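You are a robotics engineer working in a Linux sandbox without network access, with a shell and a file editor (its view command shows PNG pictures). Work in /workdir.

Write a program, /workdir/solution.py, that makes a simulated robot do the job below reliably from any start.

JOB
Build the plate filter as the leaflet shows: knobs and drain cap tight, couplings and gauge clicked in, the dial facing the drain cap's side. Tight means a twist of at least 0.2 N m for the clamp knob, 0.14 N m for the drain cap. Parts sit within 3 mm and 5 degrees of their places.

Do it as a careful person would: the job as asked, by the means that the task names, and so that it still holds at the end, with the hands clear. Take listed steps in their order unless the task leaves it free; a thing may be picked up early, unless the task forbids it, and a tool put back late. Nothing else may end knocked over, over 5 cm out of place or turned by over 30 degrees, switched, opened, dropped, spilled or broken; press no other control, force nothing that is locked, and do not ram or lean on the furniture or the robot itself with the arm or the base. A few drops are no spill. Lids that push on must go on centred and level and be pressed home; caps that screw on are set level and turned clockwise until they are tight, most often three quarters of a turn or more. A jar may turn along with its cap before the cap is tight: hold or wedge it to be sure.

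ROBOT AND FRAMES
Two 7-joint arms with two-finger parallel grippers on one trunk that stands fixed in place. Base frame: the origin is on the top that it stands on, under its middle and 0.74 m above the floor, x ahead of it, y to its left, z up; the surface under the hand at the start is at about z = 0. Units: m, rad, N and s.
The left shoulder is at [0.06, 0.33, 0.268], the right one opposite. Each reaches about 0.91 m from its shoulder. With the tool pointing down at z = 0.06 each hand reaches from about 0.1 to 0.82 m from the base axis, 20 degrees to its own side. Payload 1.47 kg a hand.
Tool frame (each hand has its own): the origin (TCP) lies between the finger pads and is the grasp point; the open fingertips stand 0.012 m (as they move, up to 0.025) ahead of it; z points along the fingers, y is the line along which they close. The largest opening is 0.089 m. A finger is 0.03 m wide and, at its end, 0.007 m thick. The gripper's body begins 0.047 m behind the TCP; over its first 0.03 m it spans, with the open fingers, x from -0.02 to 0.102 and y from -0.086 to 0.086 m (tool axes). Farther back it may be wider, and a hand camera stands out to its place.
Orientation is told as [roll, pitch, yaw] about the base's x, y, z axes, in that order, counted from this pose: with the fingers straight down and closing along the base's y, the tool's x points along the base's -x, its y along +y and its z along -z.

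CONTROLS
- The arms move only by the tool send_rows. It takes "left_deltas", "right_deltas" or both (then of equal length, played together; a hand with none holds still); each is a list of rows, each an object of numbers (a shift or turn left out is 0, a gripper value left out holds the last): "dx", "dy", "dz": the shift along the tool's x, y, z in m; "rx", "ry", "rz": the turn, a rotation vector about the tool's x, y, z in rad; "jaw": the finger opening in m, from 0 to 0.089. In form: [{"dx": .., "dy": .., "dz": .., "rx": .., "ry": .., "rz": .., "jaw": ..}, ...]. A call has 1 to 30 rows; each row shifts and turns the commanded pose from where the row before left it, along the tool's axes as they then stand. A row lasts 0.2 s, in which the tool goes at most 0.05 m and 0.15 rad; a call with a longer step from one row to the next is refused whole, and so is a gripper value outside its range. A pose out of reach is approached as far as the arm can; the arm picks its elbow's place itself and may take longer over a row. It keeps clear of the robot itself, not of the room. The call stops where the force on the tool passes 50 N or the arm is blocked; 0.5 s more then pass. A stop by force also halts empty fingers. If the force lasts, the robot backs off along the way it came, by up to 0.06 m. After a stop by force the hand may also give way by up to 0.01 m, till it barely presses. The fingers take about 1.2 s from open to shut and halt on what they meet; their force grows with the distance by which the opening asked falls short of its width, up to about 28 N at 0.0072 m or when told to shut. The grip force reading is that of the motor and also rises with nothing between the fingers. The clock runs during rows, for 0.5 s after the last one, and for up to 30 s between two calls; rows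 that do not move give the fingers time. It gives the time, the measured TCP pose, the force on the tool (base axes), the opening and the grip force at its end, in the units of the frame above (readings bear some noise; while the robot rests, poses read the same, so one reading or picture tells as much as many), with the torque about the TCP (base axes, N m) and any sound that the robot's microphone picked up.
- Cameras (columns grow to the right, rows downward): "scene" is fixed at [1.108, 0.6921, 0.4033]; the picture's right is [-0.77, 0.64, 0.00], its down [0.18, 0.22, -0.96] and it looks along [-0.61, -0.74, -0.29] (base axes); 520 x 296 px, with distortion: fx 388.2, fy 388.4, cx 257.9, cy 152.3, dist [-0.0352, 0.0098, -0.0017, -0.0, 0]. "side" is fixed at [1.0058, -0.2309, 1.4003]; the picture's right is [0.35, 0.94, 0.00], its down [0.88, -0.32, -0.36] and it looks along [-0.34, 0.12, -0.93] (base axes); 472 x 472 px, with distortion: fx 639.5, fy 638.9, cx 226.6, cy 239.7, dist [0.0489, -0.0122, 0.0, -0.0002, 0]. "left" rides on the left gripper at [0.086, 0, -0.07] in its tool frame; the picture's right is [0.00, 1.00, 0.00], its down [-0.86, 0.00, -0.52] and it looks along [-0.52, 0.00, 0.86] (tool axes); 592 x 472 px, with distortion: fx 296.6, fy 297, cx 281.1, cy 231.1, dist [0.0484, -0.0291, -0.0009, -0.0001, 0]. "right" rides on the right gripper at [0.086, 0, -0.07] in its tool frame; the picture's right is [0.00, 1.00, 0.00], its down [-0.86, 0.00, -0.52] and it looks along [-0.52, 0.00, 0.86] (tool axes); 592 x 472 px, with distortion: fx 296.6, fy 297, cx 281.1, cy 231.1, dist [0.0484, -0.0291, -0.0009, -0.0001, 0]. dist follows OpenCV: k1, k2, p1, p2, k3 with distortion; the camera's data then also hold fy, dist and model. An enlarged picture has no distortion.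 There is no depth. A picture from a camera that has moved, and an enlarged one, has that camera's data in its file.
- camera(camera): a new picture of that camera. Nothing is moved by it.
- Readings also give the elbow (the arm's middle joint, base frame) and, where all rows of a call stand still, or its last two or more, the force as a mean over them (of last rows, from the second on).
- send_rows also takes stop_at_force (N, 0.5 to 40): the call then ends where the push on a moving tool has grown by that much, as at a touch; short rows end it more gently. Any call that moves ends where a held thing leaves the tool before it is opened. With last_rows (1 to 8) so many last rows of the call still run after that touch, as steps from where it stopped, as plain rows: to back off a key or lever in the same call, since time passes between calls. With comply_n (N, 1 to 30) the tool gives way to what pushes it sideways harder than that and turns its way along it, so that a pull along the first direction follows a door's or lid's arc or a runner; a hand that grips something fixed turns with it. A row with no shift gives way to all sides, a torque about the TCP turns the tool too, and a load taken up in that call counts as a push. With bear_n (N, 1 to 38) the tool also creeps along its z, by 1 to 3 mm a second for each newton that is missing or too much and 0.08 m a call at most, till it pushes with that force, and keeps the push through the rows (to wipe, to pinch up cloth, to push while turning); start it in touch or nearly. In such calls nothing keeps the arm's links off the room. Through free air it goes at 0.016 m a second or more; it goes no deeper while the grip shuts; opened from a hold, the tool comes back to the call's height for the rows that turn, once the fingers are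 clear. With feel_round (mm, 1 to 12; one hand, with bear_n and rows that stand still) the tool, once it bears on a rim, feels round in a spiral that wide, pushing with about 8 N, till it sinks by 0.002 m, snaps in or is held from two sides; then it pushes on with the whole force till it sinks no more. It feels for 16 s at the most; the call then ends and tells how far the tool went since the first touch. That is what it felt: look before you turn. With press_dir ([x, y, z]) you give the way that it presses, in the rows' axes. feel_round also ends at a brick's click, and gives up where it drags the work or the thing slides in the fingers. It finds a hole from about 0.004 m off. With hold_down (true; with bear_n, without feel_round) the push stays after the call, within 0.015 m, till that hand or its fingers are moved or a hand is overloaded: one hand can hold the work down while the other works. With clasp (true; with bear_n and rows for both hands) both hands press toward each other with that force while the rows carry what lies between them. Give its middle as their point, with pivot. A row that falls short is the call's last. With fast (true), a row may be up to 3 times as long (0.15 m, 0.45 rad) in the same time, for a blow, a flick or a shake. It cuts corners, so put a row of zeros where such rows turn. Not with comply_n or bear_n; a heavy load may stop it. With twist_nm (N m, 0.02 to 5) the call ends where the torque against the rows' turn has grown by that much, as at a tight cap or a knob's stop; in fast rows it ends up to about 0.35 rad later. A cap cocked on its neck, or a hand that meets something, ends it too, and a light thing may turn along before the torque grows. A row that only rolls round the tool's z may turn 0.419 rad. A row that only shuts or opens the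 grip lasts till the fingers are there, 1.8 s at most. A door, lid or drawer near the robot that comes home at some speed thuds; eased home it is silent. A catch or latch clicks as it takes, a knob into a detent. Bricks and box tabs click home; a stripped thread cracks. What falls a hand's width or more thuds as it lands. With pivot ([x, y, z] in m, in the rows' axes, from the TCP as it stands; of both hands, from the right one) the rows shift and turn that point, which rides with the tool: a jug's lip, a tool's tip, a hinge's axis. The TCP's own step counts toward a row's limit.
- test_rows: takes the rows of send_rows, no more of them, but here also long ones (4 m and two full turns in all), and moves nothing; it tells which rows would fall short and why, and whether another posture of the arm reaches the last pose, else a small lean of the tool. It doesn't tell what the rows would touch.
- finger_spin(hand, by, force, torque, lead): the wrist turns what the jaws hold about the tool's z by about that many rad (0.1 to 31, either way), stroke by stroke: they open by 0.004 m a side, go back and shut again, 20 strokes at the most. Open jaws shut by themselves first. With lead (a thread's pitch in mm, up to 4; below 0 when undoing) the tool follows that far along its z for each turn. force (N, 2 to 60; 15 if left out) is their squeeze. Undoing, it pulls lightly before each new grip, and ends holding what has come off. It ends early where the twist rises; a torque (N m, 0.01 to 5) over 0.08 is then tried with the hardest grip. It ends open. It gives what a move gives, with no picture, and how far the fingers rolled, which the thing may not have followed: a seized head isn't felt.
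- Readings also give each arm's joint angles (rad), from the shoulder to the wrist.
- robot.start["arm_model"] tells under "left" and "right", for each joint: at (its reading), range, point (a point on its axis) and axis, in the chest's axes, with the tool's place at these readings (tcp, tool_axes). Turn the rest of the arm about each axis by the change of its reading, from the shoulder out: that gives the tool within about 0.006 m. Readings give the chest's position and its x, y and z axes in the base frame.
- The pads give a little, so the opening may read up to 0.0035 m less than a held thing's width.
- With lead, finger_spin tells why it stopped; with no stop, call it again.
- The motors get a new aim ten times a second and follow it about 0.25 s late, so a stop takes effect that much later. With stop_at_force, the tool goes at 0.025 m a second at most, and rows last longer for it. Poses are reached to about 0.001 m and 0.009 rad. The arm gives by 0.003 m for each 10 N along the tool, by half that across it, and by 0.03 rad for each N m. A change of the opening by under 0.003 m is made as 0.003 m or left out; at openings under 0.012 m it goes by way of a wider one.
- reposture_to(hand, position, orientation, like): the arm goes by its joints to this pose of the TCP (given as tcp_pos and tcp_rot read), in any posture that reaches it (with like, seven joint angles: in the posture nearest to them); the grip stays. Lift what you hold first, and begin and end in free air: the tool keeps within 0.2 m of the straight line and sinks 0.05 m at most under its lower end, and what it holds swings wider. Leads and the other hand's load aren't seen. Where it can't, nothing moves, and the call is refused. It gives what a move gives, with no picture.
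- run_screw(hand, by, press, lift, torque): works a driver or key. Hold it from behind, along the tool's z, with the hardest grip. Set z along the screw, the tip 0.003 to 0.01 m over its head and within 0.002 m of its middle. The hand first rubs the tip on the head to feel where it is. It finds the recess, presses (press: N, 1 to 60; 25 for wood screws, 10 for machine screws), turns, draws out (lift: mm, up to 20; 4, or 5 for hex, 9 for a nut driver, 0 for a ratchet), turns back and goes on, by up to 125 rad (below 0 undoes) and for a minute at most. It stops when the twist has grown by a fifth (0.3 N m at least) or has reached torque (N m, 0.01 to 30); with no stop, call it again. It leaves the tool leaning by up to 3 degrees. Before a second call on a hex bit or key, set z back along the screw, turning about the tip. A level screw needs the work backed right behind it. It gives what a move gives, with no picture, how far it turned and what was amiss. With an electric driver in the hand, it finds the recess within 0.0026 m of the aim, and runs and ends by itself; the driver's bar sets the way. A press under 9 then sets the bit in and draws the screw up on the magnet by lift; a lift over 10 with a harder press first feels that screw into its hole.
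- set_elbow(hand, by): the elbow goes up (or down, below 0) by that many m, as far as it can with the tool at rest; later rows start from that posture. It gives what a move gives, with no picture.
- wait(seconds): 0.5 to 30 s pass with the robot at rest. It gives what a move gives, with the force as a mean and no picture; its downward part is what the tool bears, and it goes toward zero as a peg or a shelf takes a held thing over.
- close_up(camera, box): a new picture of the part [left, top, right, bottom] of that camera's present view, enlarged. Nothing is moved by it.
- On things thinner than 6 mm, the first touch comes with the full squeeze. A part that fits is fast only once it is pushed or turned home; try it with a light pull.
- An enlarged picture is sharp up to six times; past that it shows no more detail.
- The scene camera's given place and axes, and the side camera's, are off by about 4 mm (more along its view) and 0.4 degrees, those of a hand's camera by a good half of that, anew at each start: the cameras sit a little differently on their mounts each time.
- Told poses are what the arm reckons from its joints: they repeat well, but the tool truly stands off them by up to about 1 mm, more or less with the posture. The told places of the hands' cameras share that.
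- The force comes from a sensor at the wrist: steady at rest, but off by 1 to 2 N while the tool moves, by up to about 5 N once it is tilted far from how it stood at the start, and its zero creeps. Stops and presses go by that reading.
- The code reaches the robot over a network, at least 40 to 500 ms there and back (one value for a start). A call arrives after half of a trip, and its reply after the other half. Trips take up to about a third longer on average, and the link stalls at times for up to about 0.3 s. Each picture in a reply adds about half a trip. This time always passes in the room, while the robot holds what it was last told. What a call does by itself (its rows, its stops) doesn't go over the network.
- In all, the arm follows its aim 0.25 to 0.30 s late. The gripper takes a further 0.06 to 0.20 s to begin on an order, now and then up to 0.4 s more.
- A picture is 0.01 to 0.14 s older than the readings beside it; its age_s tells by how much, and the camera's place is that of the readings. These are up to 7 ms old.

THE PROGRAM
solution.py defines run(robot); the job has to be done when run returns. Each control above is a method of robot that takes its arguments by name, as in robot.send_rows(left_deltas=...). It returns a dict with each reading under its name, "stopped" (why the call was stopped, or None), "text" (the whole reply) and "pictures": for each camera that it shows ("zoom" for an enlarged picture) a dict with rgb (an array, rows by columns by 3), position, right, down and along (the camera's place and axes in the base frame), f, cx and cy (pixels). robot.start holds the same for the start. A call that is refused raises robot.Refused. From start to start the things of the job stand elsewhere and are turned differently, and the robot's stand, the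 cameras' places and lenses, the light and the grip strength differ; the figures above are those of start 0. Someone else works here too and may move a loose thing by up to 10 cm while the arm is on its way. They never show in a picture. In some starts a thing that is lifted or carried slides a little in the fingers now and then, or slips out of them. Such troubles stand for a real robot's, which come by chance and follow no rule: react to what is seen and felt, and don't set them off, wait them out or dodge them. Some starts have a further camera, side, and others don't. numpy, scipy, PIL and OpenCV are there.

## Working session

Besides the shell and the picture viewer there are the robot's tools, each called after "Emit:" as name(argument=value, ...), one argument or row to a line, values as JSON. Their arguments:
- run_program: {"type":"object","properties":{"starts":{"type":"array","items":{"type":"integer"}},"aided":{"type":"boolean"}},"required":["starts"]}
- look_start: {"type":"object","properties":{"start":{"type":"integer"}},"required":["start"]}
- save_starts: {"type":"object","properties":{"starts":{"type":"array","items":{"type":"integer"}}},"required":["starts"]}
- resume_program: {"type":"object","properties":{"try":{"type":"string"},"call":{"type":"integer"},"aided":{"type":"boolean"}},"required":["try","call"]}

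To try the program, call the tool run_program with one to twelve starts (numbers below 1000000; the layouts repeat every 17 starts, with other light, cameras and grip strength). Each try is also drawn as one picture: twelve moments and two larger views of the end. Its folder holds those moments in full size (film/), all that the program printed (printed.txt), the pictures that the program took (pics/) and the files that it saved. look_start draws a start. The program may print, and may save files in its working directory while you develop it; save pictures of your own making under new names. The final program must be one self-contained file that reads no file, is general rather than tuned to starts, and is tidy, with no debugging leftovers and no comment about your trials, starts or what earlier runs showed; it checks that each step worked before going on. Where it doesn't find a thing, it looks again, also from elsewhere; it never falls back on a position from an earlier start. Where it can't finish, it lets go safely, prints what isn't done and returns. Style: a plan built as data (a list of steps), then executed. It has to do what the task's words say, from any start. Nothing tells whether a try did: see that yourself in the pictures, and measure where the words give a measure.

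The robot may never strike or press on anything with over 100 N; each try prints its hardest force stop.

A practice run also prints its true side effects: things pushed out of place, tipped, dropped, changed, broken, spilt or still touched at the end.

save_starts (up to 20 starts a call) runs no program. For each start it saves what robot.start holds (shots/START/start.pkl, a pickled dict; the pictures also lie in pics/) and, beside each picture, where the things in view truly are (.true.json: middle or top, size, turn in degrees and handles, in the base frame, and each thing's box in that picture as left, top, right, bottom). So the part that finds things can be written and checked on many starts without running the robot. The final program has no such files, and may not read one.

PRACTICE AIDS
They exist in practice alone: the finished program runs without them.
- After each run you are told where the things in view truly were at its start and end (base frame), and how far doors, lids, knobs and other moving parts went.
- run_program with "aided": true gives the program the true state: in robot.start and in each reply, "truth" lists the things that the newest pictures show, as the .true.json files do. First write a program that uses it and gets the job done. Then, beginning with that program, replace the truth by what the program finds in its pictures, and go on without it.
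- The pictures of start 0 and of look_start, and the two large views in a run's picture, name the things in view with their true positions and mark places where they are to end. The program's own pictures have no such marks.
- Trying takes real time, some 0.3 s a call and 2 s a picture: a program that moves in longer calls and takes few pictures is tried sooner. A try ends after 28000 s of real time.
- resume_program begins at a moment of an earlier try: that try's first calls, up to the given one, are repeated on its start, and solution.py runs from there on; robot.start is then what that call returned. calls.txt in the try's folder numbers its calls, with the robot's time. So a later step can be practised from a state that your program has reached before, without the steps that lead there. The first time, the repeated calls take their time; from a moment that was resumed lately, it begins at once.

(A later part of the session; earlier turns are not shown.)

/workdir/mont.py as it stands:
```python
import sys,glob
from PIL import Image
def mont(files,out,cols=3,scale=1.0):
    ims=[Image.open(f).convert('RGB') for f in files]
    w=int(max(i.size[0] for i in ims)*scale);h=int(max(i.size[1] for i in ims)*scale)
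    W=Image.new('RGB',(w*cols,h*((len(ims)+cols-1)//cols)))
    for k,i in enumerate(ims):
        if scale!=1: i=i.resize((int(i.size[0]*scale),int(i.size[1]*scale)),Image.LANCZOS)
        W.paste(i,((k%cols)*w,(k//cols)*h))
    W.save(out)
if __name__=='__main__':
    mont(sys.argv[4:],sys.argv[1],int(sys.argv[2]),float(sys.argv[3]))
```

```bash
cd /workdir/runs/032_start3; grep -an "mount\|leaflet" dbg.txt; awk '/=== STEP 17/,0' dbg.txt | cut -c1-250 | head -150
```

```text
5:  30    40   53 mount [-0.2 -0.2  1.1] [-0.22  0.32  0.03] [1.5694 1.4356 1.4205]
9:  66    79  110 mount [-0.6 -1.3 -0.1] [-0.03 -0.18  0.13] [1.3452 1.2609 1.2755]
11:  82   101  142 leaflet (324.8 -44.7 0.0|t0.0 y-3.0) cpu3.0
220: 652  1072 1597 send14 {'twist_nm': 0.36} l(500.5 -23.1 161.9|y-1.524 l-0.005,-0.002) r0.54 q3 0.9 e0.50 F[-0.9  0.6  0.9] T-0.22 w26.9 ['stopped in row 14 (left hand): the torque grew by the amount asked']
223: 662  1088 1617 send14 {'twist_nm': 0.28} l(501.6 61.9 162.0|y0.112 l-0.009,0.001) r-0.80 q3 0.7 e0.54 F[0.6 0.1 0.9] T-0.26 w26.9 ['stopped in row 3 (left hand): the torque grew by the amount asked']
226: 672  1101 1633 send14 {'twist_nm': 0.32} l(501.4 -22.0 162.3|y0.482 l-0.006,-0.003) r-1.34 q3 0.6 e0.52 F[1.  0.5 0.6] T-0.3 w26.3 ['stopped in row 3 (left hand): the torque grew by the amount asked']
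265: 758  1277 1893 send12 {'twist_nm': 0.27} l(572.8 18.7 60.3|y-0.113 l0.026,0.204) r-0.56 q3 0.5 e0.43 F[0.9 1.3 0.5] T-0.2 w25.2 ['stopped in row 8 (left hand): the torque grew by the amount asked']
267: 762  1285 1906 send12 {'twist_nm': 0.28} l(572.7 21.8 61.2|y0.403 l-0.079,0.196) r-0.96 q3 0.4 e0.45 F[1.  1.1 0.6] T-0.16 w25.2 ['stopped in row 3 (left hand): the torque grew by the amount asked']
 768  1291 1913 === STEP 17 red coupling in its port
 768  1291 1918 ROUTE red coupling (634.9 52.4 18.0|t89.8 y-198.5) pick r(608.6 61.4 40.1|y2.819 l-0.088,-0.243) c2.39 r-1.9 o35 put r(570.9 -64.1 64.2|y1.741 l1.290,0.222) c0.97 r-2.3 o27 g0.45 cpu5.2
 776  1312 1933 examine red coupling 0.66 (635.3 52.7 17.9|t89.3 y-199.6) d [0.5 0.7 0.1] nv 2
 776  1312 1933 examine red coupling 0.67 (635.3 52.7 17.9|t89.2 y-199.6) d [-0.   0.   0.1] nv 2
 776  1312 1935 ROUTE red coupling (635.3 52.7 17.9|t89.2 y-199.6) pick r(612.1 61.2 41.0|y2.800 l-0.089,-0.231) c1.20 r-1.8 o35 put r(571.1 -64.8 61.3|y1.741 l1.290,0.222) c1.02 r-2.3 o27 g0.60 cpu2.4
 782  1323 1942 send9 {'stop_at_force': 4.5} r(611.4 61.1 40.2|y2.803 l-0.093,-0.230) r-1.81 q3 0.2 e0.42 F[ 0.3  0.8 -0.5] T-0.04 w34.4 
 783  1325 1946 send1  r(611.3 61.1 40.2|y2.803 l-0.093,-0.230) r-1.81 q3 0.2 e0.42 F[ 0.3  0.7 -0.4] T-0.04 w19.6 
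 788  1334 1956 send9  r(570.8 -64.2 77.2|y1.740 l1.295,0.222) r-2.31 q3 0.8 e0.39 F[ 0.4  0.8 -2.4] T0.06 w19.6 ['the right upper arm leant on something, up to 28 N']
 789  1336 1959 ELBOW right [0.3082, -0.3591, 0.431] [-0.182, 0.824, 0.323, 1.744, 1.173, 1.244, -2.477] ['the right upper arm leant on something, up to 14 N']
 790  1336 1960 check_load 0.81 (566.7 -43.5 51.6|t0.9 y-80.5) d [-0.9 -0.2 -0. ] rot [-1.1 -0.4  0. ]
 791  1336 1962 check_base 0.70 (498.7 19.1 6.8|t0.0 y0.1) d [-2.8 -0.8 -1.2] rot [-0.  -0.   0.3]
 795  1342 1974 send8 {'stop_at_force': 3.5} r(569.7 -64.7 66.3|y1.750 l1.309,0.244) r-2.49 q3 0.3 e0.42 F[-0.5 -0.1 -3.1] T0.06 w19.6 ['stopped in row 5 (right hand): FORCE']
 796  1359 2029 send1 {'bear_n': 9.0, 'feel_round': 3.0, 'press_dir': ''} r(567.5 -67.4 60.7|y1.687 l1.344,0.130) r-2.57 q3 0.4 e0.42 F[7.1 0.1 5.1] T0.0 w19.6 ['the right tool went since the first touch: [-0.0026, -0.0029, -0.0036]']
 803  1368 2039 sight red coupling 0.54 (563.5 -42.9 36.5|t3.1 y-84.9) d [-1.7  1.9  0.6] nv 1
 803  1368 2039 === STEP 18 red coupling clicked in
 810  1381 2049 send8 {'stop_at_force': 3.5} r(563.7 -42.9 109.8|y-0.964 l-0.000,-0.000) r1.29 q3 -0.5 e0.49 F[-0.1  0.4 -0.1] T-0.01 w0.0 ['stopped in row 8 (right hand): FORCE']
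 811  1382 2051 send1  r(564.3 -43.0 109.3|y-0.964 l0.002,-0.003) r1.29 q3 -0.5 e0.49 F[-0.2  0.2  3.4] T-0.02 w0.0 
 812  1383 2054 send1  r(564.3 -42.6 108.9|y-0.966 l0.002,-0.007) r1.29 q3 -0.5 e0.49 F[-0.1 -0.5  6.8] T-0.01 w0.0 
 813  1384 2057 send1  r(564.1 -42.9 108.5|y-0.965 l0.005,-0.011) r1.29 q3 -0.5 e0.50 F[1.  0.1 8.7] T-0.01 w0.0 
 814  1385 2059 send1  r(563.8 -43.2 108.3|y-0.965 l0.007,-0.014) r1.29 q3 -0.5 e0.50 F[ 1.   0.  13.7] T-0.01 w0.0 
 815  1386 2062 send1  r(563.3 -43.1 107.9|y-0.966 l0.008,-0.017) r1.29 q3 -0.5 e0.50 F[ 2.2 -0.2 15.7] T0.0 w0.0 
 816  1387 2064 send1  r(563.8 -43.2 107.2|y-0.966 l0.010,-0.018) r1.28 q3 -0.5 e0.50 F[ 0.7 -0.2 19.4] T-0.01 w0.0 
 817  1388 2067 send1  r(563.8 -42.9 106.7|y-0.966 l0.012,-0.024) r1.28 q3 -0.5 e0.50 F[ 1.9 -0.3 22.5] T0.0 w0.0 
 818  1390 2069 send1  r(563.5 -42.8 106.6|y-0.965 l0.015,-0.029) r1.28 q3 -0.5 e0.50 F[ 2.9  0.3 25.6] T-0.02 w0.0 
 819  1390 2072 send1  r(563.4 -43.3 106.4|y-0.966 l0.017,-0.031) r1.28 q3 -0.5 e0.50 F[ 2.1  0.8 29.7] T-0.03 w0.0 
 820  1392 2074 send1  r(563.1 -43.7 103.6|y-0.963 l0.018,-0.035) r1.28 q3 -0.5 e0.50 F[ 5.1  1.6 28.3] T0.0 w0.0 ['heard: snap']
 821  1392 2077 send1  r(563.5 -43.3 110.8|y-0.964 l-0.000,-0.000) r1.29 q3 -0.5 e0.50 F[ 0.3  0.  -1.3] T-0.02 w0.0 
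 824  1396 2080 sight red coupling 0.76 (566.0 -43.1 31.0|t3.4 y-87.1) d [2.1 0.1 0.9] nv 1
 824  1396 2080 === STEP 19 blue coupling in its port
 824  1396 2081 ROUTE blue coupling (739.3 209.1 9.0|t87.8 y-221.3) pick l(719.0 227.3 32.8|y2.426 l-0.328,-0.356) c0.86 r-2.3 o35 put l(568.5 103.6 64.5|y-1.743 l-1.032,0.180) c0.59 r2.2 o27 g0.30 cpu1.1
 827  1403 2086 ELBOW right [-0.068, -0.3501, 0.5359] [0.021, -0.616, -0.333, 2.145, -0.19, 1.587, -0.853] []
 834  1413 2095 examine blue coupling 0.64 (739.3 209.5 9.3|t89.3 y-222.8) d [ 0.4  0.9 -0.3] nv 2
 834  1413 2095 examine blue coupling 0.64 (739.3 209.5 9.3|t89.2 y-222.8) d [0.  0.  0.1] nv 2
 834  1413 2096 ROUTE blue coupling (739.3 209.5 9.3|t89.3 y-222.8) pick l(721.4 226.5 33.0|y2.397 l-0.262,-0.264) c0.28 r-2.2 o35 put l(576.2 101.5 61.3|y-2.092 l-1.029,0.591) c0.90 r2.2 o27 g0.45 cpu1.3
 839  1423 2103 send9 {'stop_at_force': 4.5} l(722.1 227.6 33.9|y2.398 l-0.261,-0.268) r-2.07 q3 -0.1 e0.44 F[1.8 0.3 2.4] T-0.01 w34.7 
 840  1425 2106 send1  l(721.7 227.8 33.1|y2.400 l-0.259,-0.269) r-2.07 q3 -0.1 e0.44 F[0.5 0.2 0.3] T-0.01 w19.6 
 846  1439 2126 ELBOW left [0.3298, 0.3591, 0.3899] [-0.169, 0.981, 0.318, 1.367, 0.754, 1.51, -2.327] []
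 847  1439 2127 check_load 0.74 (565.2 83.0 50.1|t0.4 y60.4) d [ 1.2  2.4 -0.9] rot [-0.4  0.1  0. ]
 848  1439 2129 check_base 0.45 (500.3 19.9 7.5|t0.0 y1.1) d [ 1.6  0.8 -0.5] rot [0.  0.  0.9]
 852  1445 2142 send8 {'stop_at_force': 3.5} l(577.0 100.8 69.7|y-2.073 l-1.032,0.566) r2.34 q3 0.3 e0.39 F[ 2.3 -0.5  0.6] T0.02 w19.6 ['stopped in row 5 (left hand): FORCE']
 853  1462 2210 send1 {'bear_n': 9.0, 'feel_round': 3.0, 'press_dir': ''} l(576.8 101.6 65.4|y-2.149 l-1.045,0.600) r2.39 q3 0.4 e0.38 F[13.6 -5.4  3.8] T0.29 w19.6 ['the left tool went since the first touch: [0.0001, 0.0007, -0.0028]']
 859  1469 2223 sight blue coupling 0.51 (565.5 81.7 39.1|t4.0 y62.6) d [-1.8 -1.  -0.2] nv 1
 859  1469 2223 === STEP 20 blue coupling clicked in
 865  1481 2234 send8 {'stop_at_force': 3.5} l(565.6 80.8 111.7|y1.091 l0.001,0.005) r-1.40 q3 -0.4 e0.51 F[1.  0.8 1.1] T0.0 w0.0 ['stopped in row 7 (left hand): FORCE']
 866  1482 2236 send1  l(565.7 81.2 111.6|y1.091 l-0.001,0.003) r-1.40 q3 -0.4 e0.51 F[0.2 0.7 4.6] T0.01 w0.0 
 867  1483 2239 send1  l(566.8 80.4 109.9|y1.093 l-0.002,0.001) r-1.40 q3 -0.4 e0.51 F[0.2 1.5 6.8] T0.0 w0.0 
 868  1484 2241 send1  l(566.4 80.9 109.9|y1.093 l-0.005,-0.005) r-1.40 q3 -0.4 e0.51 F[3.3 0.4 8.8] T0.0 w0.0 
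 869  1485 2245 send1  l(565.9 81.0 109.8|y1.093 l-0.006,-0.012) r-1.41 q3 -0.4 e0.51 F[ 3.   1.3 13.2] T-0.05 w0.0 
 870  1486 2247 send1  l(565.7 81.0 109.7|y1.095 l-0.008,-0.015) r-1.41 q3 -0.4 e0.51 F[ 3.   1.6 16.7] T-0.01 w0.0 
 871  1487 2250 send1  l(565.4 81.0 109.7|y1.095 l-0.011,-0.020) r-1.41 q3 -0.4 e0.51 F[ 2.8  1.9 20.4] T-0.02 w0.0 
 872  1488 2252 send1  l(564.9 81.1 109.8|y1.094 l-0.011,-0.024) r-1.41 q3 -0.4 e0.51 F[ 2.9  1.8 24.4] T-0.02 w0.0 
 873  1489 2254 send1  l(564.5 81.0 109.6|y1.095 l-0.014,-0.027) r-1.41 q3 -0.4 e0.51 F[ 2.2  1.4 28.9] T-0.02 w0.0 
 874  1490 2257 send1  l(564.3 81.0 109.4|y1.095 l-0.016,-0.027) r-1.41 q3 -0.4 e0.51 F[ 1.2  1.4 33.5] T-0.01 w0.0 
 875  1491 2259 send1  l(565.1 81.2 108.5|y1.094 l-0.018,-0.030) r-1.40 q3 -0.4 e0.51 F[ 0.6  0.7 36.4] T0.01 w0.0 
 876  1492 2262 send1  l(565.6 81.3 108.0|y1.095 l-0.020,-0.035) r-1.40 q3 -0.4 e0.51 F[ 1.8  0.7 39. ] T-0.01 w0.0 
 877  1493 2265 send1  l(565.3 81.4 107.9|y1.095 l-0.023,-0.041) r-1.40 q3 -0.4 e0.51 F[ 4.2  0.1 41.4] T-0.02 w0.0 
 878  1494 2267 send1  l(564.9 81.3 107.7|y1.095 l-0.025,-0.044) r-1.40 q3 -0.4 e0.51 F[ 4.4  0.  45.4] T-0.03 w0.0 
 879  1495 2270 send1  l(565.9 80.3 113.3|y1.093 l-0.004,0.002) r-1.41 q3 -0.4 e0.51 F[0.5 0.9 0. ] T0.0 w0.0 
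 882  1499 2273 sight blue coupling 0.70 (567.9 82.8 34.7|t4.3 y67.3) d [2.  0.5 0.4] nv 1
 882  1499 2273 TROUBLE Trouble('the blue coupling has not clicked in')
 891  1511 2283 send7 {'stop_at_force': 3.5} l(568.1 82.6 108.6|y1.175 l0.002,-0.001) r-1.49 q3 -0.4 e0.51 F[1.  0.5 1. ] T0.01 w0.0 ['stopped in row 7 (left hand): FORCE']
 892  1512 2286 send1  l(568.0 82.5 108.6|y1.175 l0.001,-0.004) r-1.49 q3 -0.4 e0.51 F[1.4 0.3 4.5] T0.01 w0.0 
 893  1513 2289 send1  l(569.3 82.5 108.7|y1.175 l-0.002,-0.005) r-1.49 q3 -0.4 e0.51 F[-0.4  1.4  9.1] T-0.01 w0.0 
 894  1514 2291 send1  l(568.6 82.4 108.4|y1.175 l-0.004,-0.010) r-1.49 q3 -0.4 e0.51 F[ 1.1  0.9 12.5] T0.0 w0.0 
 895  1515 2294 send1  l(568.1 82.8 108.3|y1.175 l-0.007,-0.012) r-1.49 q3 -0.4 e0.51 F[ 0.8  0.7 16.5] T0.01 w0.0 
 896  1516 2297 send1  l(567.6 82.8 108.2|y1.175 l-0.009,-0.016) r-1.49 q3 -0.4 e0.51 F[ 0.4  1.1 20.2] T0.0 w0.0 
 897  1517 2300 send1  l(567.6 82.8 107.9|y1.175 l-0.009,-0.017) r-1.49 q3 -0.4 e0.51 F[-0.1  1.4 23.2] T0.0 w0.0 
 898  1518 2302 send1  l(567.4 83.4 107.2|y1.175 l-0.012,-0.021) r-1.49 q3 -0.4 e0.51 F[ 0.1  1.  27.2] T0.0 w0.0 
 899  1519 2306 send1  l(568.0 82.6 106.9|y1.175 l-0.014,-0.024) r-1.49 q3 -0.4 e0.51 F[-0.1  0.9 30.9] T0.0 w0.0 
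 900  1520 2309 send1  l(566.7 83.6 103.8|y1.175 l-0.012,-0.018) r-1.49 q3 -0.4 e0.51 F[0.5 0.8 0.6] T0.0 w0.0 ['heard: snap', 'stops so far: 1, the hardest at 50 N', 'stopped in row 1 (left hand): the force on the tool passed its limit at 50 N (the 
 901  1521 2311 send1  l(576.0 80.1 132.7|y1.175 l-0.010,-0.021) r-1.50 q3 -0.4 e0.51 F[ 0.3  0.4 -0.3] T0.0 w0.0 ['stops so far: 1, the hardest at 50 N']
 902  1522 2311 send2  l(568.1 82.4 133.9|y1.177 l-0.001,-0.003) r-1.51 q3 -0.4 e0.51 F[0.9 0.4 0.4] T0.0 w0.0 ['stops so far: 1, the hardest at 50 N']
 904  1524 2313 send2  l(563.3 75.6 197.4|y1.175 l0.001,0.002) r-1.55 q3 -0.4 e0.52 F[ 0.6  0.7 -0.1] T0.0 w56.8 ['stops so far: 1, the hardest at 50 N']
 905  1524 2314 sight blue coupling 0.71 (568.2 82.6 30.7|t2.4 y65.7) d [ 1.  -0.4  0.4] nv 1
 907  1528 2316 send9  l(544.6 111.3 193.3|y2.220 l-0.242,-0.186) r-2.38 q3 -0.5 e0.56 F[0.6 0.5 0. ] T-0.03 w88.8 ['stops so far: 1, the hardest at 50 N']
 910  1531 2319 send9  l(563.3 75.5 197.6|y1.175 l-0.001,-0.003) r-1.55 q3 -0.3 e0.53 F[0.5 1.  0.3] T0.0 w88.8 ['stops so far: 1, the hardest at 50 N']
 911  1531 2320 sight blue coupling 0.71 (568.1 82.3 30.2|t2.0 y77.1) d [ 1.  -0.7 -0.1] nv 2
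 911  1531 2320 TROUBLE Trouble('the blue coupling did not stay in its seat')
 912  1533 2321  send1  l(563.3 75.5 197.7|y1.177 l-0.003,-0.002) r-1.56 q3 -0.3 e0.53 F[0.6 1.  0.3] T0.0 w88.8 ['stops so far: 1, the hardest at 50 N']
 913  1535 2322  send3  l(563.2 76.1 232.4|y1.179 l-0.003,-0.002) r-1.57 q3 -0.3 e0.53 F[0.7 0.2 0.2] T0.0 w88.8 ['stops so far: 1, the hardest at 50 N']
 913  1535 2328 ROUTE blue coupling (568.1 82.3 30.2|t2.0 y77.1) pick l(571.4 99.8 66.3|y-1.846 l-0.880,0.206) c0.41 r2.2 o35 put l(561.7 100.8 72.3|y-1.378 l-0.891,-0.174) c0.35 r2.1 o27 g0.30 cpu5.9
 915  1546 2336 send19  l(576.7 47.2 193.5|y-1.323 l0.286,0.072) r0.70 q3 -0.0 e0.47 F[ 0.3  0.6 -0.2] T0.01 w50.1 ['stops so far: 1, the hardest at 50 N']
 918  1549 2338 send6  l(581.9 115.2 142.7|y-1.714 l-0.180,0.086) r1.48 q3 0.1 e0.52 F[0.7 0.8 0.1] T-0.01 w50.1 ['stops so far: 1, the hardest at 50 N']
 919  1550 2339 send2  l(583.7 137.4 126.8|y-1.848 l-0.338,0.094) r1.81 q3 0.2 e0.52 F[0.7 1.1 0.5] T-0.02 w50.1 ['stops so far: 1, the hardest at 50 N']
 920  1550 2341 examine blue coupling 0.72 (567.8 80.8 28.8|t3.2 y78.9) d [-0.5 -0.7 -1.4] nv 2
 920  1550 2341 examine blue coupling 0.07 (559.1 87.2 31.5|t94.9 y0.7) d [-0.2  2.5 -2.9] nv 2
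 920  1550 2344 ROUTE blue coupling (567.8 80.8 28.8|t3.2 y78.9) pick l(560.9 99.3 63.9|y-1.278 l-0.906,-0.306) c0.49 r2.2 o35 put l(561.7 100.8 72.3|y-1.378 l-0.891,-0.174) c0.35 r2.1 o27 g0.30 cpu3.4
 922  1557 2348 send6  l(568.3 112.0 107.8|y-1.463 l-0.714,-0.175) r2.14 q3 0.3 e0.53 F[0.7 0.5 0.6] T-0.08 w34.7 ['stops so far: 1, the hardest at 50 N']
 923  1559 2349 send3  l(561.3 98.9 98.7|y-1.280 l-0.913,-0.305) r2.42 q3 0.4 e0.52 F[0.7 0.9 0.7] T-0.12 w34.7 ['stops so far: 1, the hardest at 50 N']
 924  1560 2350 send1  l(561.2 98.8 98.9|y-1.272 l-0.901,-0.307) r2.40 q3 0.4 e0.52 F[0.7 0.7 0.7] T-0.11 w34.7 ['stops so far: 1, the hardest at 50 N']
 925  1561 2350 send1  l(561.2 100.0 99.1|y-1.281 l-0.909,-0.304) r2.41 q3 0.4 e0.52 F[0.5 0.6 1.4] T-0.08 w34.7 ['stops so far: 1, the hardest at 50 N']
 926  1562 2351 send1  l(560.8 99.8 98.7|y-1.281 l-0.911,-0.305) r2.42 q3 0.4 e0.52 F[0.8 0.8 0.5] T-0.12 w34.7 ['stops so far: 1, the hardest at 50 N']
 927  1564 2353 send9 {'stop_at_force': 4.5} l(560.0 99.2 63.7|y-1.274 l-0.901,-0.307) r2.52 q3 0.4 e0.51 F[0.9 0.7 0.9] T-0.13 w34.7 ['stops so far: 1, the hardest at 50 N']
 928  1566 2356 send1  l(560.0 99.6 63.7|y-1.273 l-0.901,-0.306) r2.51 q3 0.4 e0.51 F[-2.   0.9  1.5] T-0.06 w20.7 ['stops so far: 1, the hardest at 50 N']
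 929  1568 2363 send3  l(560.7 99.5 94.1|y-1.282 l-0.908,-0.307) r2.44 q3 0.4 e0.52 F[0.9 0.8 1. ] T-0.12 w19.6 ['heard: pop', 'stops so far: 1, the hardest at 50 N']
 930  1570 2367 send6  l(561.1 101.1 88.7|y-1.373 l-0.889,-0.176) r2.30 q3 0.4 e0.52 F[0.7 0.8 0.5] T-0.08 w19.6 ['stops so far: 1, the hardest at 50 N']
 931  1570 2368 check_load 0.64 (564.5 83.7 52.3|t1.0 y-38.9) d [-0.2  0.5 -0.6] rot [ 1.2  0.2 -0. ]
 932  1570 2370 check_base 0.61 (499.7 21.5 7.1|t0.0 y0.9) d [-0.6  1.6 -0.9] rot [ 0.   0.  -0.2]
 933  1572 2373 send1  l(561.6 102.6 86.9|y-1.386 l-0.905,-0.174) r2.33 q3 0.4 e0.51 F[0.4 0.9 0. ] T-0.07 w19.6 ['stops so far: 1, the hardest at 50 N']
 934  1573 2375 send1  l(561.7 102.4 87.0|y-1.374 l-0.908,-0.176) r2.32 q3 0.4 e0.51 F[0.6 0.9 0.2] T-0.09 w19.6 ['stops so far: 1, the hardest at 50 N']
 935  1574 2378 send1  l(561.7 102.2 88.0|y-1.374 l-0.907,-0.176) r2.32 q3 0.4 e0.51 F[0.6 0.9 0. ] T-0.08 w19.6 ['stops so far: 1, the hardest at 50 N']
 936  1576 2382 send8 {'stop_at_force': 3.5} l(561.4 101.9 76.4|y-1.374 l-0.907,-0.176) r2.35 q3 0.4 e0.51 F[0.7 0.9 0.5] T-0.11 w19.6 ['stops so far: 1, the hardest at 50 N', 'stopped in row 6 (left hand): FORCE']
 937  1592 2428 send1 {'bear_n': 9.0, 'feel_round': 3.0, 'press_dir': ''} l(561.2 103.7 70.5|y-1.419 l-0.945,-0.149) r2.40 q3 0.4 e0.50 F[0.4 0.9 1.7] T-0.03 w19.6 ['the left tool went since the first touch: [0.0, 0.0018, -0.0046]', 'stops so far: 1,
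 938  1593 2431 send1  l(561.1 103.7 70.3|y-1.417 l-0.944,-0.150) r2.40 q3 0.4 e0.50 F[0.2 0.9 0.7] T-0.05 w26.9 ['stops so far: 1, the hardest at 50 N']
 939  1595 2433 send3  l(561.7 103.6 105.1|y-1.418 l-0.944,-0.147) r2.31 q3 0.4 e0.52 F[0.5 0.6 0.6] T-0.07 w26.9 ['stops so far: 1, the hardest at 50 N']
 940  1596 2434 send2  l(561.5 104.0 179.8|y-1.417 l-0.943,-0.150) r2.13 q3 0.4 e0.54 F[0.7 0.8 0.5] T-0.1 w26.9 ['stops so far: 1, the hardest at 50 N']
 942  1598 2436 send6  l(578.3 127.9 180.1|y-1.762 l-0.530,0.035) r1.88 q3 0.3 e0.53 F[0.5 0.7 0.7] T-0.03 w88.8 ['stops so far: 1, the hardest at 50 N']
 943  1600 2437 send6  l(585.7 138.3 131.2|y-1.942 l-0.323,0.133) r1.85 q3 0.3 e0.51 F[0.7 0.9 0.1] T0.0 w88.8 ['stops so far: 1, the hardest at 50 N']
 944  1600 2438 sight blue coupling 0.67 (565.6 83.2 35.9|t5.2 y-42.1) d [ 1.  -0.   0.8] nv 1
 946  1606 2443 send16  l(566.4 83.2 124.4|y-0.739 l0.001,0.006) r0.26 q3 0.1 e0.51 F[ 0.3  0.5 -0.5] T-0.01 w0.0 ['stops so far: 1, the hardest at 50 N']
 947  1607 2443 send1  l(566.0 83.3 124.2|y-0.739 l0.001,0.006) r0.26 q3 0.1 e0.51 F[ 0.8  0.9 -0.1] T0.0 w0.0 ['stops so far: 1, the hardest at 50 N']
 948  1608 2444 send1  l(566.0 83.3 124.2|y-0.739 l0.001,0.006) r0.26 q3 0.1 e0.51 F[ 0.8  0.9 -0.1] T0.0 w0.0 ['stops so far: 1, the hardest at 50 N']
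 949  1609 2445 send1  l(564.7 82.9 125.0|y-0.730 l-0.002,-0.005) r0.25 q3 0.1 e0.52 F[ 0.2  0.7 -0.2] T0.0 w0.0 ['stops so far: 1, the hardest at 50 N']
 950  1610 2446 send1  l(566.0 83.3 124.4|y-0.740 l0.004,-0.003) r0.25 q3 0.1 e0.51 F[ 0.1  0.9 -0.3] T0.0 w0.0 ['stops so far: 1, the hardest at 50 N']
 951  1612 2450 send7 {'stop_at_force': 3.5} l(566.5 82.8 110.0|y-0.739 l0.004,-0.003) r0.25 q3 0.1 e0.51 F[0.8 0.7 0.9] T0.0 w0.0 ['stops so far: 1, the hardest at 50 N', 'stopped in row 7 (left hand): FORCE']
 952  1613 2453 send1  l(567.0 82.4 109.8|y-0.739 l0.004,-0.003) r0.25 q3 0.1 e0.51 F[-0.2  1.   4.6] T0.01 w0.0 ['stops so far: 1, the hardest at 50 N']
 953  1614 2456 send1  l(567.2 82.5 109.7|y-0.739 l0.002,-0.008) r0.25 q3 0.1 e0.51 F[0.4 0.9 8.1] T0.0 w0.0 ['stops so far: 1, the hardest at 50 N']
 954  1615 2459 send1  l(567.4 83.0 109.4|y-0.739 l0.001,-0.016) r0.25 q3 0.1 e0.51 F[ 1.   0.9 11.6] T0.0 w0.0 ['stops so far: 1, the hardest at 50 N']
 955  1616 2462 send1  l(566.0 82.6 109.3|y-0.738 l-0.001,-0.018) r0.25 q3 0.1 e0.51 F[ 1.2  0.9 13.7] T0.01 w0.0 ['stops so far: 1, the hardest at 50 N']
 956  1617 2465 send1  l(565.9 82.6 109.0|y-0.737 l-0.002,-0.023) r0.25 q3 0.1 e0.51 F[ 1.5  0.6 17.4] T-0.01 w0.0 ['stops so far: 1, the hardest at 50 N']
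 957  1618 2468 send1  l(566.5 82.8 108.6|y-0.738 l-0.005,-0.026) r0.25 q3 0.1 e0.51 F[ 1.4  0.6 20.9] T0.0 w0.0 ['stops so far: 1, the hardest at 50 N']
 958  1619 2471 send1  l(566.3 83.2 108.5|y-0.738 l-0.010,-0.032) r0.25 q3 0.1 e0.51 F[ 2.  -0.4 25.2] T0.0 w0.0 ['stops so far: 1, the hardest at 50 N']
 959  1620 2473 send1  l(565.1 83.4 108.4|y-0.738 l-0.010,-0.036) r0.25 q3 0.1 e0.52 F[ 2.8 -0.1 27.3] T-0.02 w0.0 ['stops so far: 1, the hardest at 50 N']
 960  1621 2476 send1  l(565.6 82.9 107.8|y-0.738 l-0.011,-0.037) r0.25 q3 0.1 e0.52 F[ 1.6  0.  30.8] T0.01 w0.0 ['stops so far: 1, the hardest at 50 N']
 961  1622 2479 send1  l(566.0 83.1 107.5|y-0.738 l-0.012,-0.039) r0.25 q3 0.1 e0.52 F[ 1.3  0.4 34.1] T0.01 w0.0 ['stops so far: 1, the hardest at 50 N']
 962  1624 2482 send1  l(565.7 83.2 106.8|y-0.739 l-0.014,-0.045) r0.25 q3 0.1 e0.52 F[ 2.8 -0.6 37.3] T-0.03 w0.0 ['stops so far: 1, the hardest at 50 N']
 963  1624 2484 send1  l(565.7 83.2 106.7|y-0.737 l-0.013,-0.046) r0.24 q3 0.1 e0.52 F[ 1.5  0.4 40.7] T0.0 w0.0 ['stops so far: 1, the hardest at 50 N']
 964  1626 2487 send1  l(564.4 81.5 103.6|y-0.741 l-0.016,-0.049) r0.24 q3 0.1 e0.52 F[ 3.  -2.8 39.7] T0.0 w0.0 ['heard: snap', 'stops so far: 1, the hardest at 50 N']
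 965  1626 2490 send1  l(567.5 82.8 111.4|y-0.738 l0.001,-0.003) r0.25 q3 0.1 e0.51 F[0.4 0.5 0.5] T0.01 w0.0 ['stops so far: 1, the hardest at 50 N']
 966  1628 2491 send3  l(565.1 83.6 134.2|y-0.738 l0.002,-0.002) r0.25 q3 0.1 e0.52 F[ 0.4  0.6 -0.3] T0.0 w0.0 ['stops so far: 1, the hardest at 50 N']
 967  1629 2492 send2  l(565.1 83.2 179.7|y-0.739 l-0.002,0.005) r0.26 q3 0.1 e0.53 F[ 0.7  0.4 -0.1] T0.01 w0.0 ['stops so far: 1, the hardest at 50 N']
 968  1631 2494 send1  l(559.1 90.3 198.3|y-0.739 l-0.004,0.001) r0.27 q3 0.1 e0.53 F[ 0.3  0.6 -0.2] T0.0 w81.2 ['stops so far: 1, the hardest at 50 N']
 969  1631 2494 sight blue coupling 0.70 (566.3 82.0 29.9|t3.9 y-39.9) d [ 0.3 -2.  -0.2] nv 1
 969  1631 2494 === STEP 21 gauge in the head
 969  1631 2497 TROUBLE Trouble('there is no clear way to take the gauge to its place')
 970  1635 2499  send1  l(559.0 90.3 197.9|y-0.739 l-0.004,0.001) r0.27 q3 0.1 e0.53 F[ 0.2  0.8 -0.3] T0.0 w88.8 ['stops so far: 1, the hardest at 50 N']
 971  1636 2500  send3  l(559.4 90.5 233.3|y-0.739 l-0.004,0.001) r0.27 q3 0.1 e0.54 F[ 0.5  0.8 -0.2] T0.0 w88.8 ['stops so far: 1, the hardest at 50 N']
 971  1636 2502 TROUBLE Trouble('there is no clear way to take the gauge to its place')
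 972  1640 2504  send1  l(559.4 90.7 232.9|y-0.739 l-0.004,0.001) r0.27 q3 0.1 e0.54 F[ 0.5  0.9 -0.2] T0.0 w88.8 ['stops so far: 1, the hardest at 50 N']
 973  1641 2505  send3  l(558.7 90.9 267.8|y-0.739 l-0.004,0.001) r0.28 q3 0.1 e0.54 F[ 0.5  1.1 -0.2] T0.0 w88.8 ['stops so far: 1, the hardest at 50 N']
 973  1641 2508 TROUBLE Trouble('there is no clear way to take the gauge to its place')
 974  1644 2510  send1  l(558.8 90.9 267.7|y-0.739 l-0.004,0.001) r0.28 q3 0.1 e0.54 F[ 0.6  1.1 -0.2] T0.0 w88.8 ['stops so far: 1, the hardest at 50 N']
 975  1646 2511  send3  l(558.9 90.6 302.5|y-0.739 l-0.004,0.001) r0.27 q3 0.1 e0.54 F[ 0.2  0.7 -0.5] T-0.01 w88.8 ['stops so far: 1, the hardest at 50 N']
 975  1646 2511 GAVE UP
 977  1650 2514 send10  l(330.6 469.4 370.2|y-0.603 l0.001,0.005) r0.85 q3 -0.3 e0.54 F[ 0.6  1.  -0.1] T0.0 w88.8 ['stops so far: 1, the hardest at 50 N']
```

```bash
cd /workdir; ls runs/032_start3 runs/032_start3/film; grep -a -l "upper arm" runs/*/dbg.txt; grep -a -h -B1 "upper arm" runs/029_start0/dbg.txt runs/030_start0/dbg.txt runs/028_start0/dbg.txt runs/027_start0/dbg.txt| cut -c1-250 | head -20; python mont.py /tmp/m.png 2 1.3 shots/3/pics/000_scene.png runs/032_start3/film/09*.png
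```

```text
runs/032_start3:
calls.txt
dbg.txt
film
film.png
fits
pics
printed.txt
solution.py
step00.pkl
step01.pkl
step02.pkl
step03.pkl
step04.pkl
step05.pkl
step06.pkl
step07.pkl
step08.pkl
step09.pkl
step10.pkl
step11.pkl
step12.pkl
step13.pkl
step14.pkl
step15.pkl
step16.pkl
step17.pkl
step18.pkl
step19.pkl
step20.pkl
step21.pkl
stock0082.pkl
stock0112.pkl

runs/032_start3/film:
00_0s.png
01_51s.png
02_91s.png
03_177s.png
04_284s.png
05_394s.png
06_608s.png
07_795s.png
08_979s.png
09_1207s.png
10_1410s.png
11_1651s.png
runs/027_start0/dbg.txt
runs/029_start0/dbg.txt
runs/030_start0/dbg.txt
runs/032_start3/dbg.txt
 850  1223   46 check_base 0.67 (499.6 -79.9 7.2|t0.0 y-0.0) d [ 0.4 -0.6 -0.8] rot [-0.  -0.   0.4]
 852  1226   55 send8 {'stop_at_force': 3.5} r(569.5 -161.5 74.1|y1.747 l1.030,0.189) r-1.79 q3 1.2 F[ 1.2  0.2 -0.4] T0.12 w20.0 ['the right upper arm leant on something, up to 4 N', 'stopped in row 6 (right hand): FORCE']
 853  1235   89 send1 {'bear_n': 9, 'press_dir': [-0.8659266112878228, 0.004501478900834188, 0.5001508178052829], 'feel_round': 3} r(570.2 -161.9 68.7|y1.788 l1.054,0.235) r-1.83 q3 1.1 F[ 0.3 -0.4  0.7] T0.06 w20.0 ['the right tool went since the fi
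--
 847  1218   30 send1  r(641.1 -1.1 37.7|y2.154 l-0.453,-0.283) r-1.06 q3 0.4 e0.38 F[0.5 0.2 0.6] T-0.05 w20.0 
 850  1225   45 send19  r(568.2 -160.7 99.9|y1.738 l1.034,0.174) r-1.76 q3 1.2 e0.37 F[0.8 0.7 0. ] T0.1 w20.0 ['the right upper arm leant on something, up to 4 N']
--
1392  1879 3168 check_base 0.62 (499.8 -79.0 7.0|t0.0 y0.0) d [ 0.1  0.  -1. ] rot [-0.   0.   0.1]
1396  1883 3182 send8 {'stop_at_force': 3.5} r(570.6 -165.2 66.6|y1.753 l1.321,0.235) r-2.63 q3 2.4 F[ 0.   0.6 -0.6] T0.03 w19.7 ['the right upper arm leant on something, up to 6 N', 'stopped in row 6 (right hand): FORCE']
1398  1885 3189 send5 {'stop_at_force': 3.5} r(570.2 -165.3 66.8|y1.749 l1.317,0.221) r-2.63 q3 2.4 F[ 0.1  0.5 -0.6] T0.04 w19.7 ['stopped in row 3 (right hand): FORCE']
1400  1887 3196 send5 {'stop_at_force': 3.5} r(570.3 -165.3 66.7|y1.751 l1.321,0.234) r-2.63 q3 2.4 F[ 0.5  0.4 -0.7] T0.01 w19.7 ['the right upper arm leant on something, up to 5 N', 'stopped in row 3 (right hand): FORCE']
--
1414  1901 3245 send5 {'stop_at_force': 3.5} r(570.0 -164.7 66.1|y1.743 l1.325,0.228) r-2.63 q3 2.4 F[ 1.4  0.3 -0.7] T0.02 w19.7 ['stopped in row 3 (right hand): FORCE']
1416  1904 3253 send5 {'stop_at_force': 3.5} r(569.8 -165.0 66.1|y1.756 l1.324,0.232) r-2.64 q3 2.3 F[ 2.2  2.6 -0.9] T-0.05 w19.7 ['the right upper arm leant on something, up to 8 N', 'stopped in row 3 (right hand): FORCE']
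```

View /tmp/m.png

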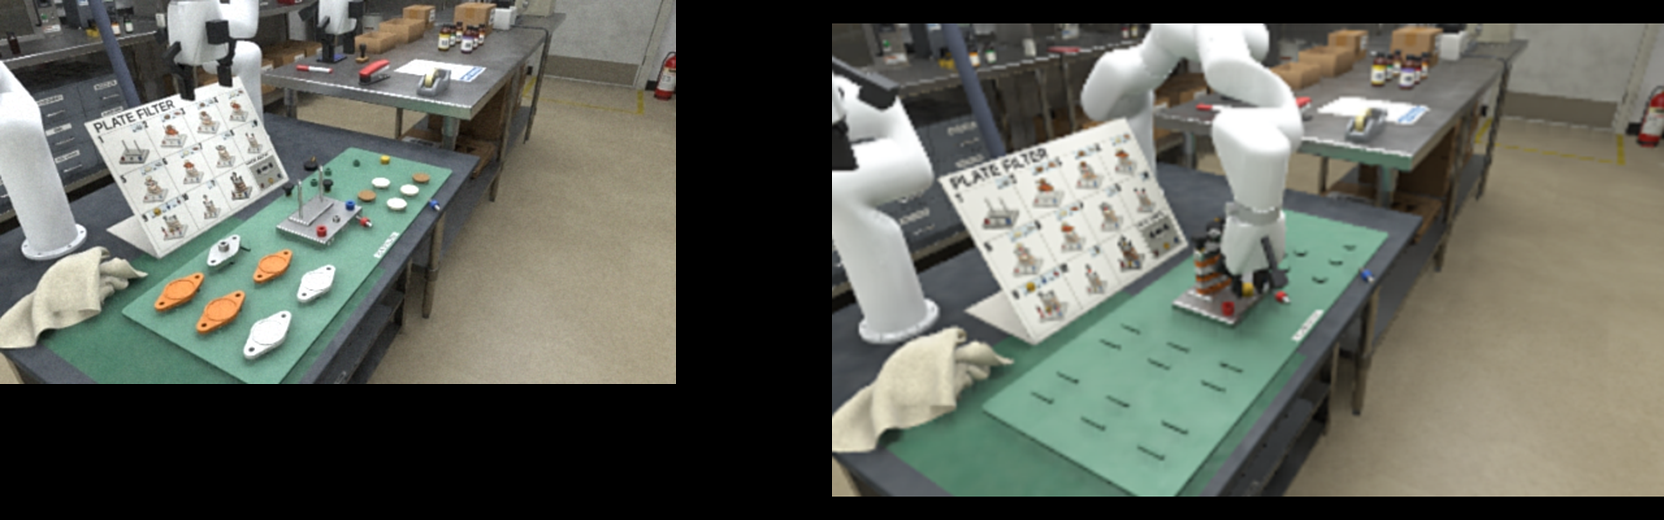

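```bash
cd /workdir; ls shots/*/pics/000_side.png | head -40 | tr '\n' ' '; python mont.py /tmp/m.png 3 1.0 shots/0/pics/000_side.png shots/0/pics/000_scene.png shots/0/pics/000_right.png shots/17/pics/000_scene.png shots/20/pics/000_scene.png shots/5/pics/000_scene.png
```

```text
shots/0/pics/000_side.png shots/1/pics/000_side.png shots/10/pics/000_side.png shots/11/pics/000_side.png shots/12/pics/000_side.png shots/13/pics/000_side.png shots/14/pics/000_side.png shots/15/pics/000_side.png shots/16/pics/000_side.png shots/17/pics/000_side.png shots/18/pics/000_side.png shots/19/pics/000_side.png shots/2/pics/000_side.png shots/20/pics/000_side.png shots/21/pics/000_side.png shots/22/pics/000_side.png shots/23/pics/000_side.png shots/24/pics/000_side.png shots/25/pics/000_side.png shots/26/pics/000_side.png shots/27/pics/000_side.png shots/28/pics/000_side.png shots/29/pics/000_side.png shots/3/pics/000_side.png shots/30/pics/000_side.png shots/31/pics/000_side.png shots/32/pics/000_side.png shots/33/pics/000_side.png shots/34/pics/000_side.png shots/35/pics/000_side.png shots/36/pics/000_side.png shots/4/pics/000_side.png shots/5/pics/000_side.png shots/6/pics/000_side.png shots/7/pics/000_side.png shots/8/pics/000_side.png shots/9/pics/000_side.png 
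```

View /tmp/m.png

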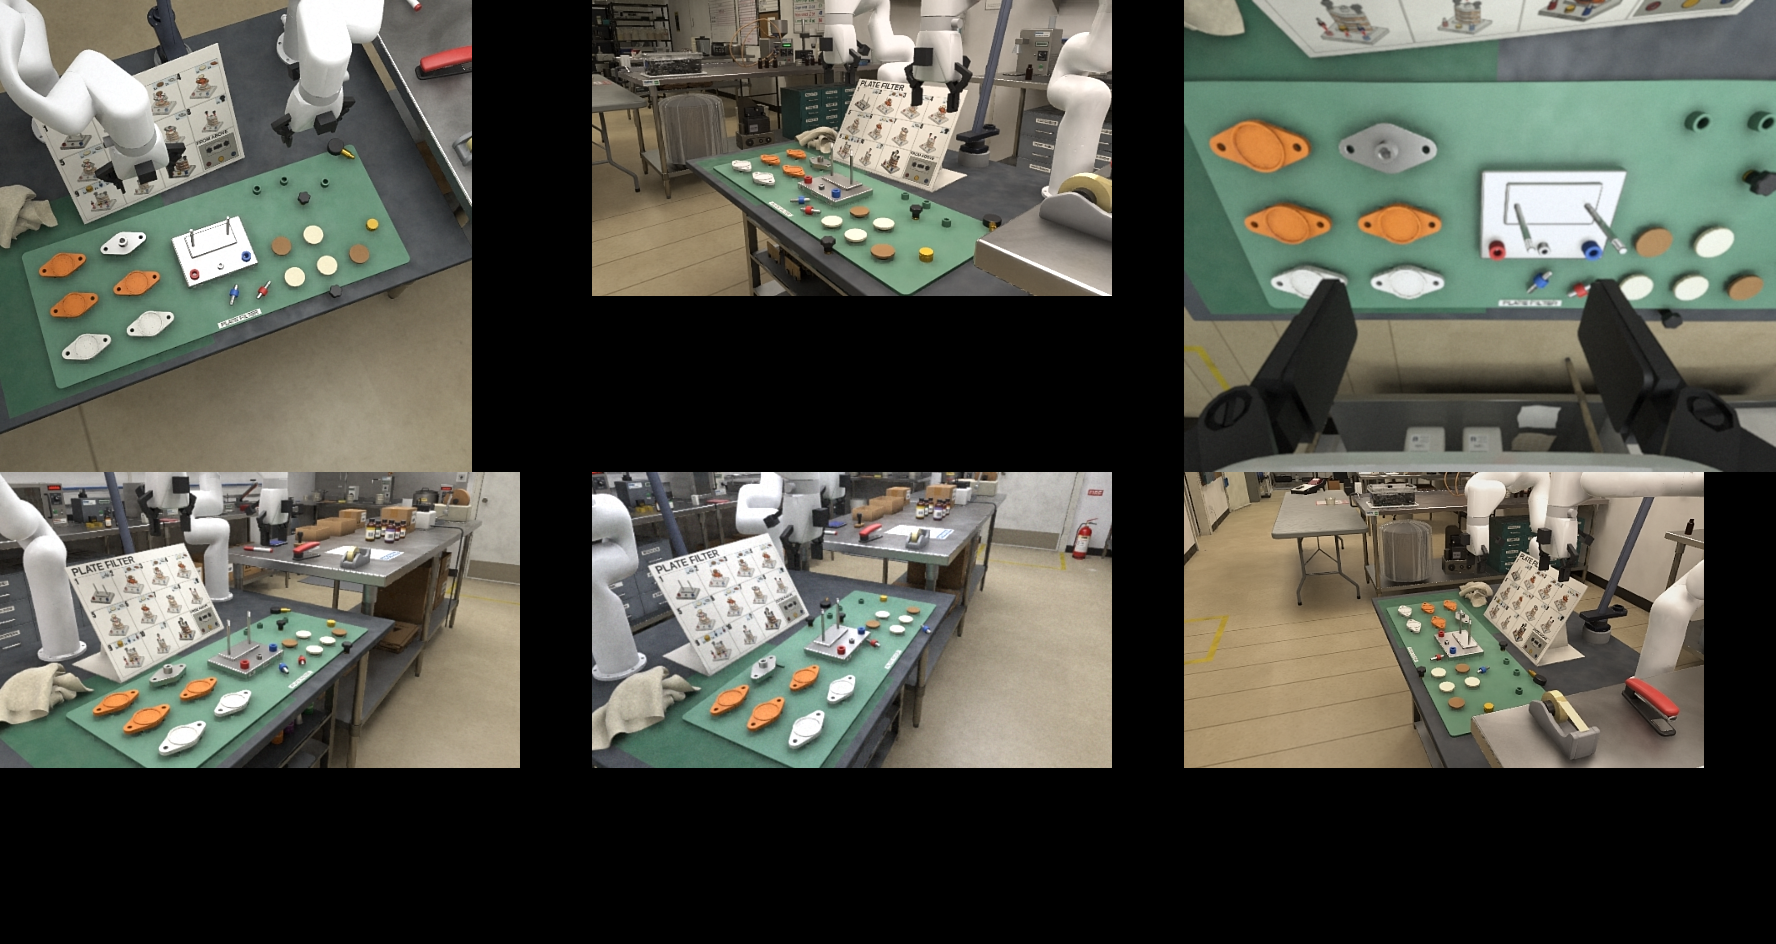

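```bash
cd /workdir; cat /tmp/ik.py; python - <<'E'
import pickle,numpy as np
np.set_printoptions(precision=3,suppress=True)
d=pickle.load(open('shots/0/start.pkl','rb'))
m=d['arm_model']['right']
for k,v in m.items(): print(k,np.array(v))
E
grep -a leaflet runs/024_start0/dbg.txt runs/027_start0/dbg.txt; grep -a -h "ELBOW\|upper arm" runs/03[01]_start0/dbg.txt | cut -c1-200; cat runs/032_start3/printed.txt
```

```text
exec(open('/workdir/dev.py').read())
from scipy.optimize import least_squares
d=pickle.load(open('/workdir/shots/0/start.pkl','rb'))
def fk(side,q):
    m=d['arm_model'][side]; T=np.eye(4); pts=[]
    for k in range(7):
        p,a=np.array(m['point'][k]),np.array(m['axis'][k]); pts.append(apply(T,p))
        R=turn(a*(q[k]-m['at'][k])); T=T@frame(R,p-R@p)
    c=np.array(d['chest position'])
    return shifted(T@frame(np.array(m['tool_axes']).T,m['tcp']),c),np.array(pts)+c
def ik(side,T,q3,q0=None):
    m=d['arm_model'][side]
    def f(q):
        e=inverse(fk(side,q)[0])@T; return np.r_[e[:3,3]*5,rotvec_of(e[:3,:3]),q[2]-q3]
    lo,hi=np.array(m['range']).T
    return min((least_squares(f,np.clip([q1,0.3,q3,1.5,q5,1,q7],lo+.01,hi-.01),bounds=(lo,hi)) for q1 in(-1,1) for q5 in (-1.5,0,1.5) for q7 in(-2,0,2)),key=lambda r:r.cost)
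if __name__=='__main__':
  np.set_printoptions(precision=3,suppress=True)
  print(d['arm_model']['right'])
  st=pickle.load(open('/workdir/runs/027_start0/step17.pkl','rb')); L=st['leaflet']@LEAFLET_LEAN
  print('leaflet top corners',apply(L,[(0,-.21,.297),(0,.21,.297)]))
  T=frame(tool_axes(1.747,(1.03,0.189,0)),(0.5695,-0.1615,0.0741))
  for q3 in (1.2,0.6,0,-0.6):
    r=ik('right',T,q3); print(q3,r.cost,r.x); print(fk('right',r.x)[1][[1,3,5]])
at [ 1.425 -0.477 -0.862  2.145 -0.366  1.337 -2.431]
range [[-3.054  3.054]
 [-2.025  2.059]
 [-3.054  3.054]
 [-0.052  3.159]
 [-3.054  3.054]
 [-1.658  3.107]
 [-3.054  3.054]]
point [[ 0.06  -0.33   0.   ]
 [ 0.06  -0.33   0.   ]
 [ 0.04  -0.463  0.26 ]
 [ 0.084 -0.439  0.276]
 [ 0.368 -0.232  0.267]
 [ 0.368 -0.232  0.267]
 [ 0.425 -0.182  0.17 ]]
axis [[ 0.     0.     1.   ]
 [-0.989  0.146  0.   ]
 [-0.067 -0.455  0.888]
 [-0.546  0.762  0.349]
 [ 0.738  0.634 -0.231]
 [-0.652  0.758  0.   ]
 [ 0.     0.    -1.   ]]
slides [False False False False False False False]
tcp [ 0.425 -0.182  0.02 ]
tool_axes [[-1.  0.  0.]
 [ 0.  1.  0.]
 [ 0.  0. -1.]]
runs/024_start0/dbg.txt:  75    63   57 leaflet (325.1 -127.7 0.0|t0.0 y4.4) cpu2.0
 850  1225   45 send19  r(568.2 -160.7 99.9|y1.738 l1.034,0.174) r-1.76 q3 1.2 e0.37 F[0.8 0.7 0. ] T0.1 w20.0 ['the right upper arm leant on something, up to 4 N']
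 851  1226   51 ELBOW right [0.2642, -0.4038, 0.4721] [-0.464, 0.654, 0.503, 1.859, 0.824, 1.119, -2.295] []
 948  1363  385 ELBOW left [-0.0061, 0.2829, 0.554] [-0.19, -0.387, 0.707, 2.82, -0.169, 0.642, 1.74] []
 852  1225   44 ELBOW right [0.25, -0.3389, 0.497] [-0.192, 0.538, 0.552, 1.876, 0.211, 0.679, -1.796] []
 945  1359  346 ELBOW left [-0.006, 0.283, 0.555] [-0.187, -0.386, 0.705, 2.82, -0.176, 0.641, 1.744] []
blue coupling clicked in: the blue coupling has not clicked in
blue coupling clicked in: the blue coupling did not stay in its seat
gauge in the head: there is no clear way to take the gauge to its place
gauge in the head: there is no clear way to take the gauge to its place
gauge in the head: there is no clear way to take the gauge to its place
```

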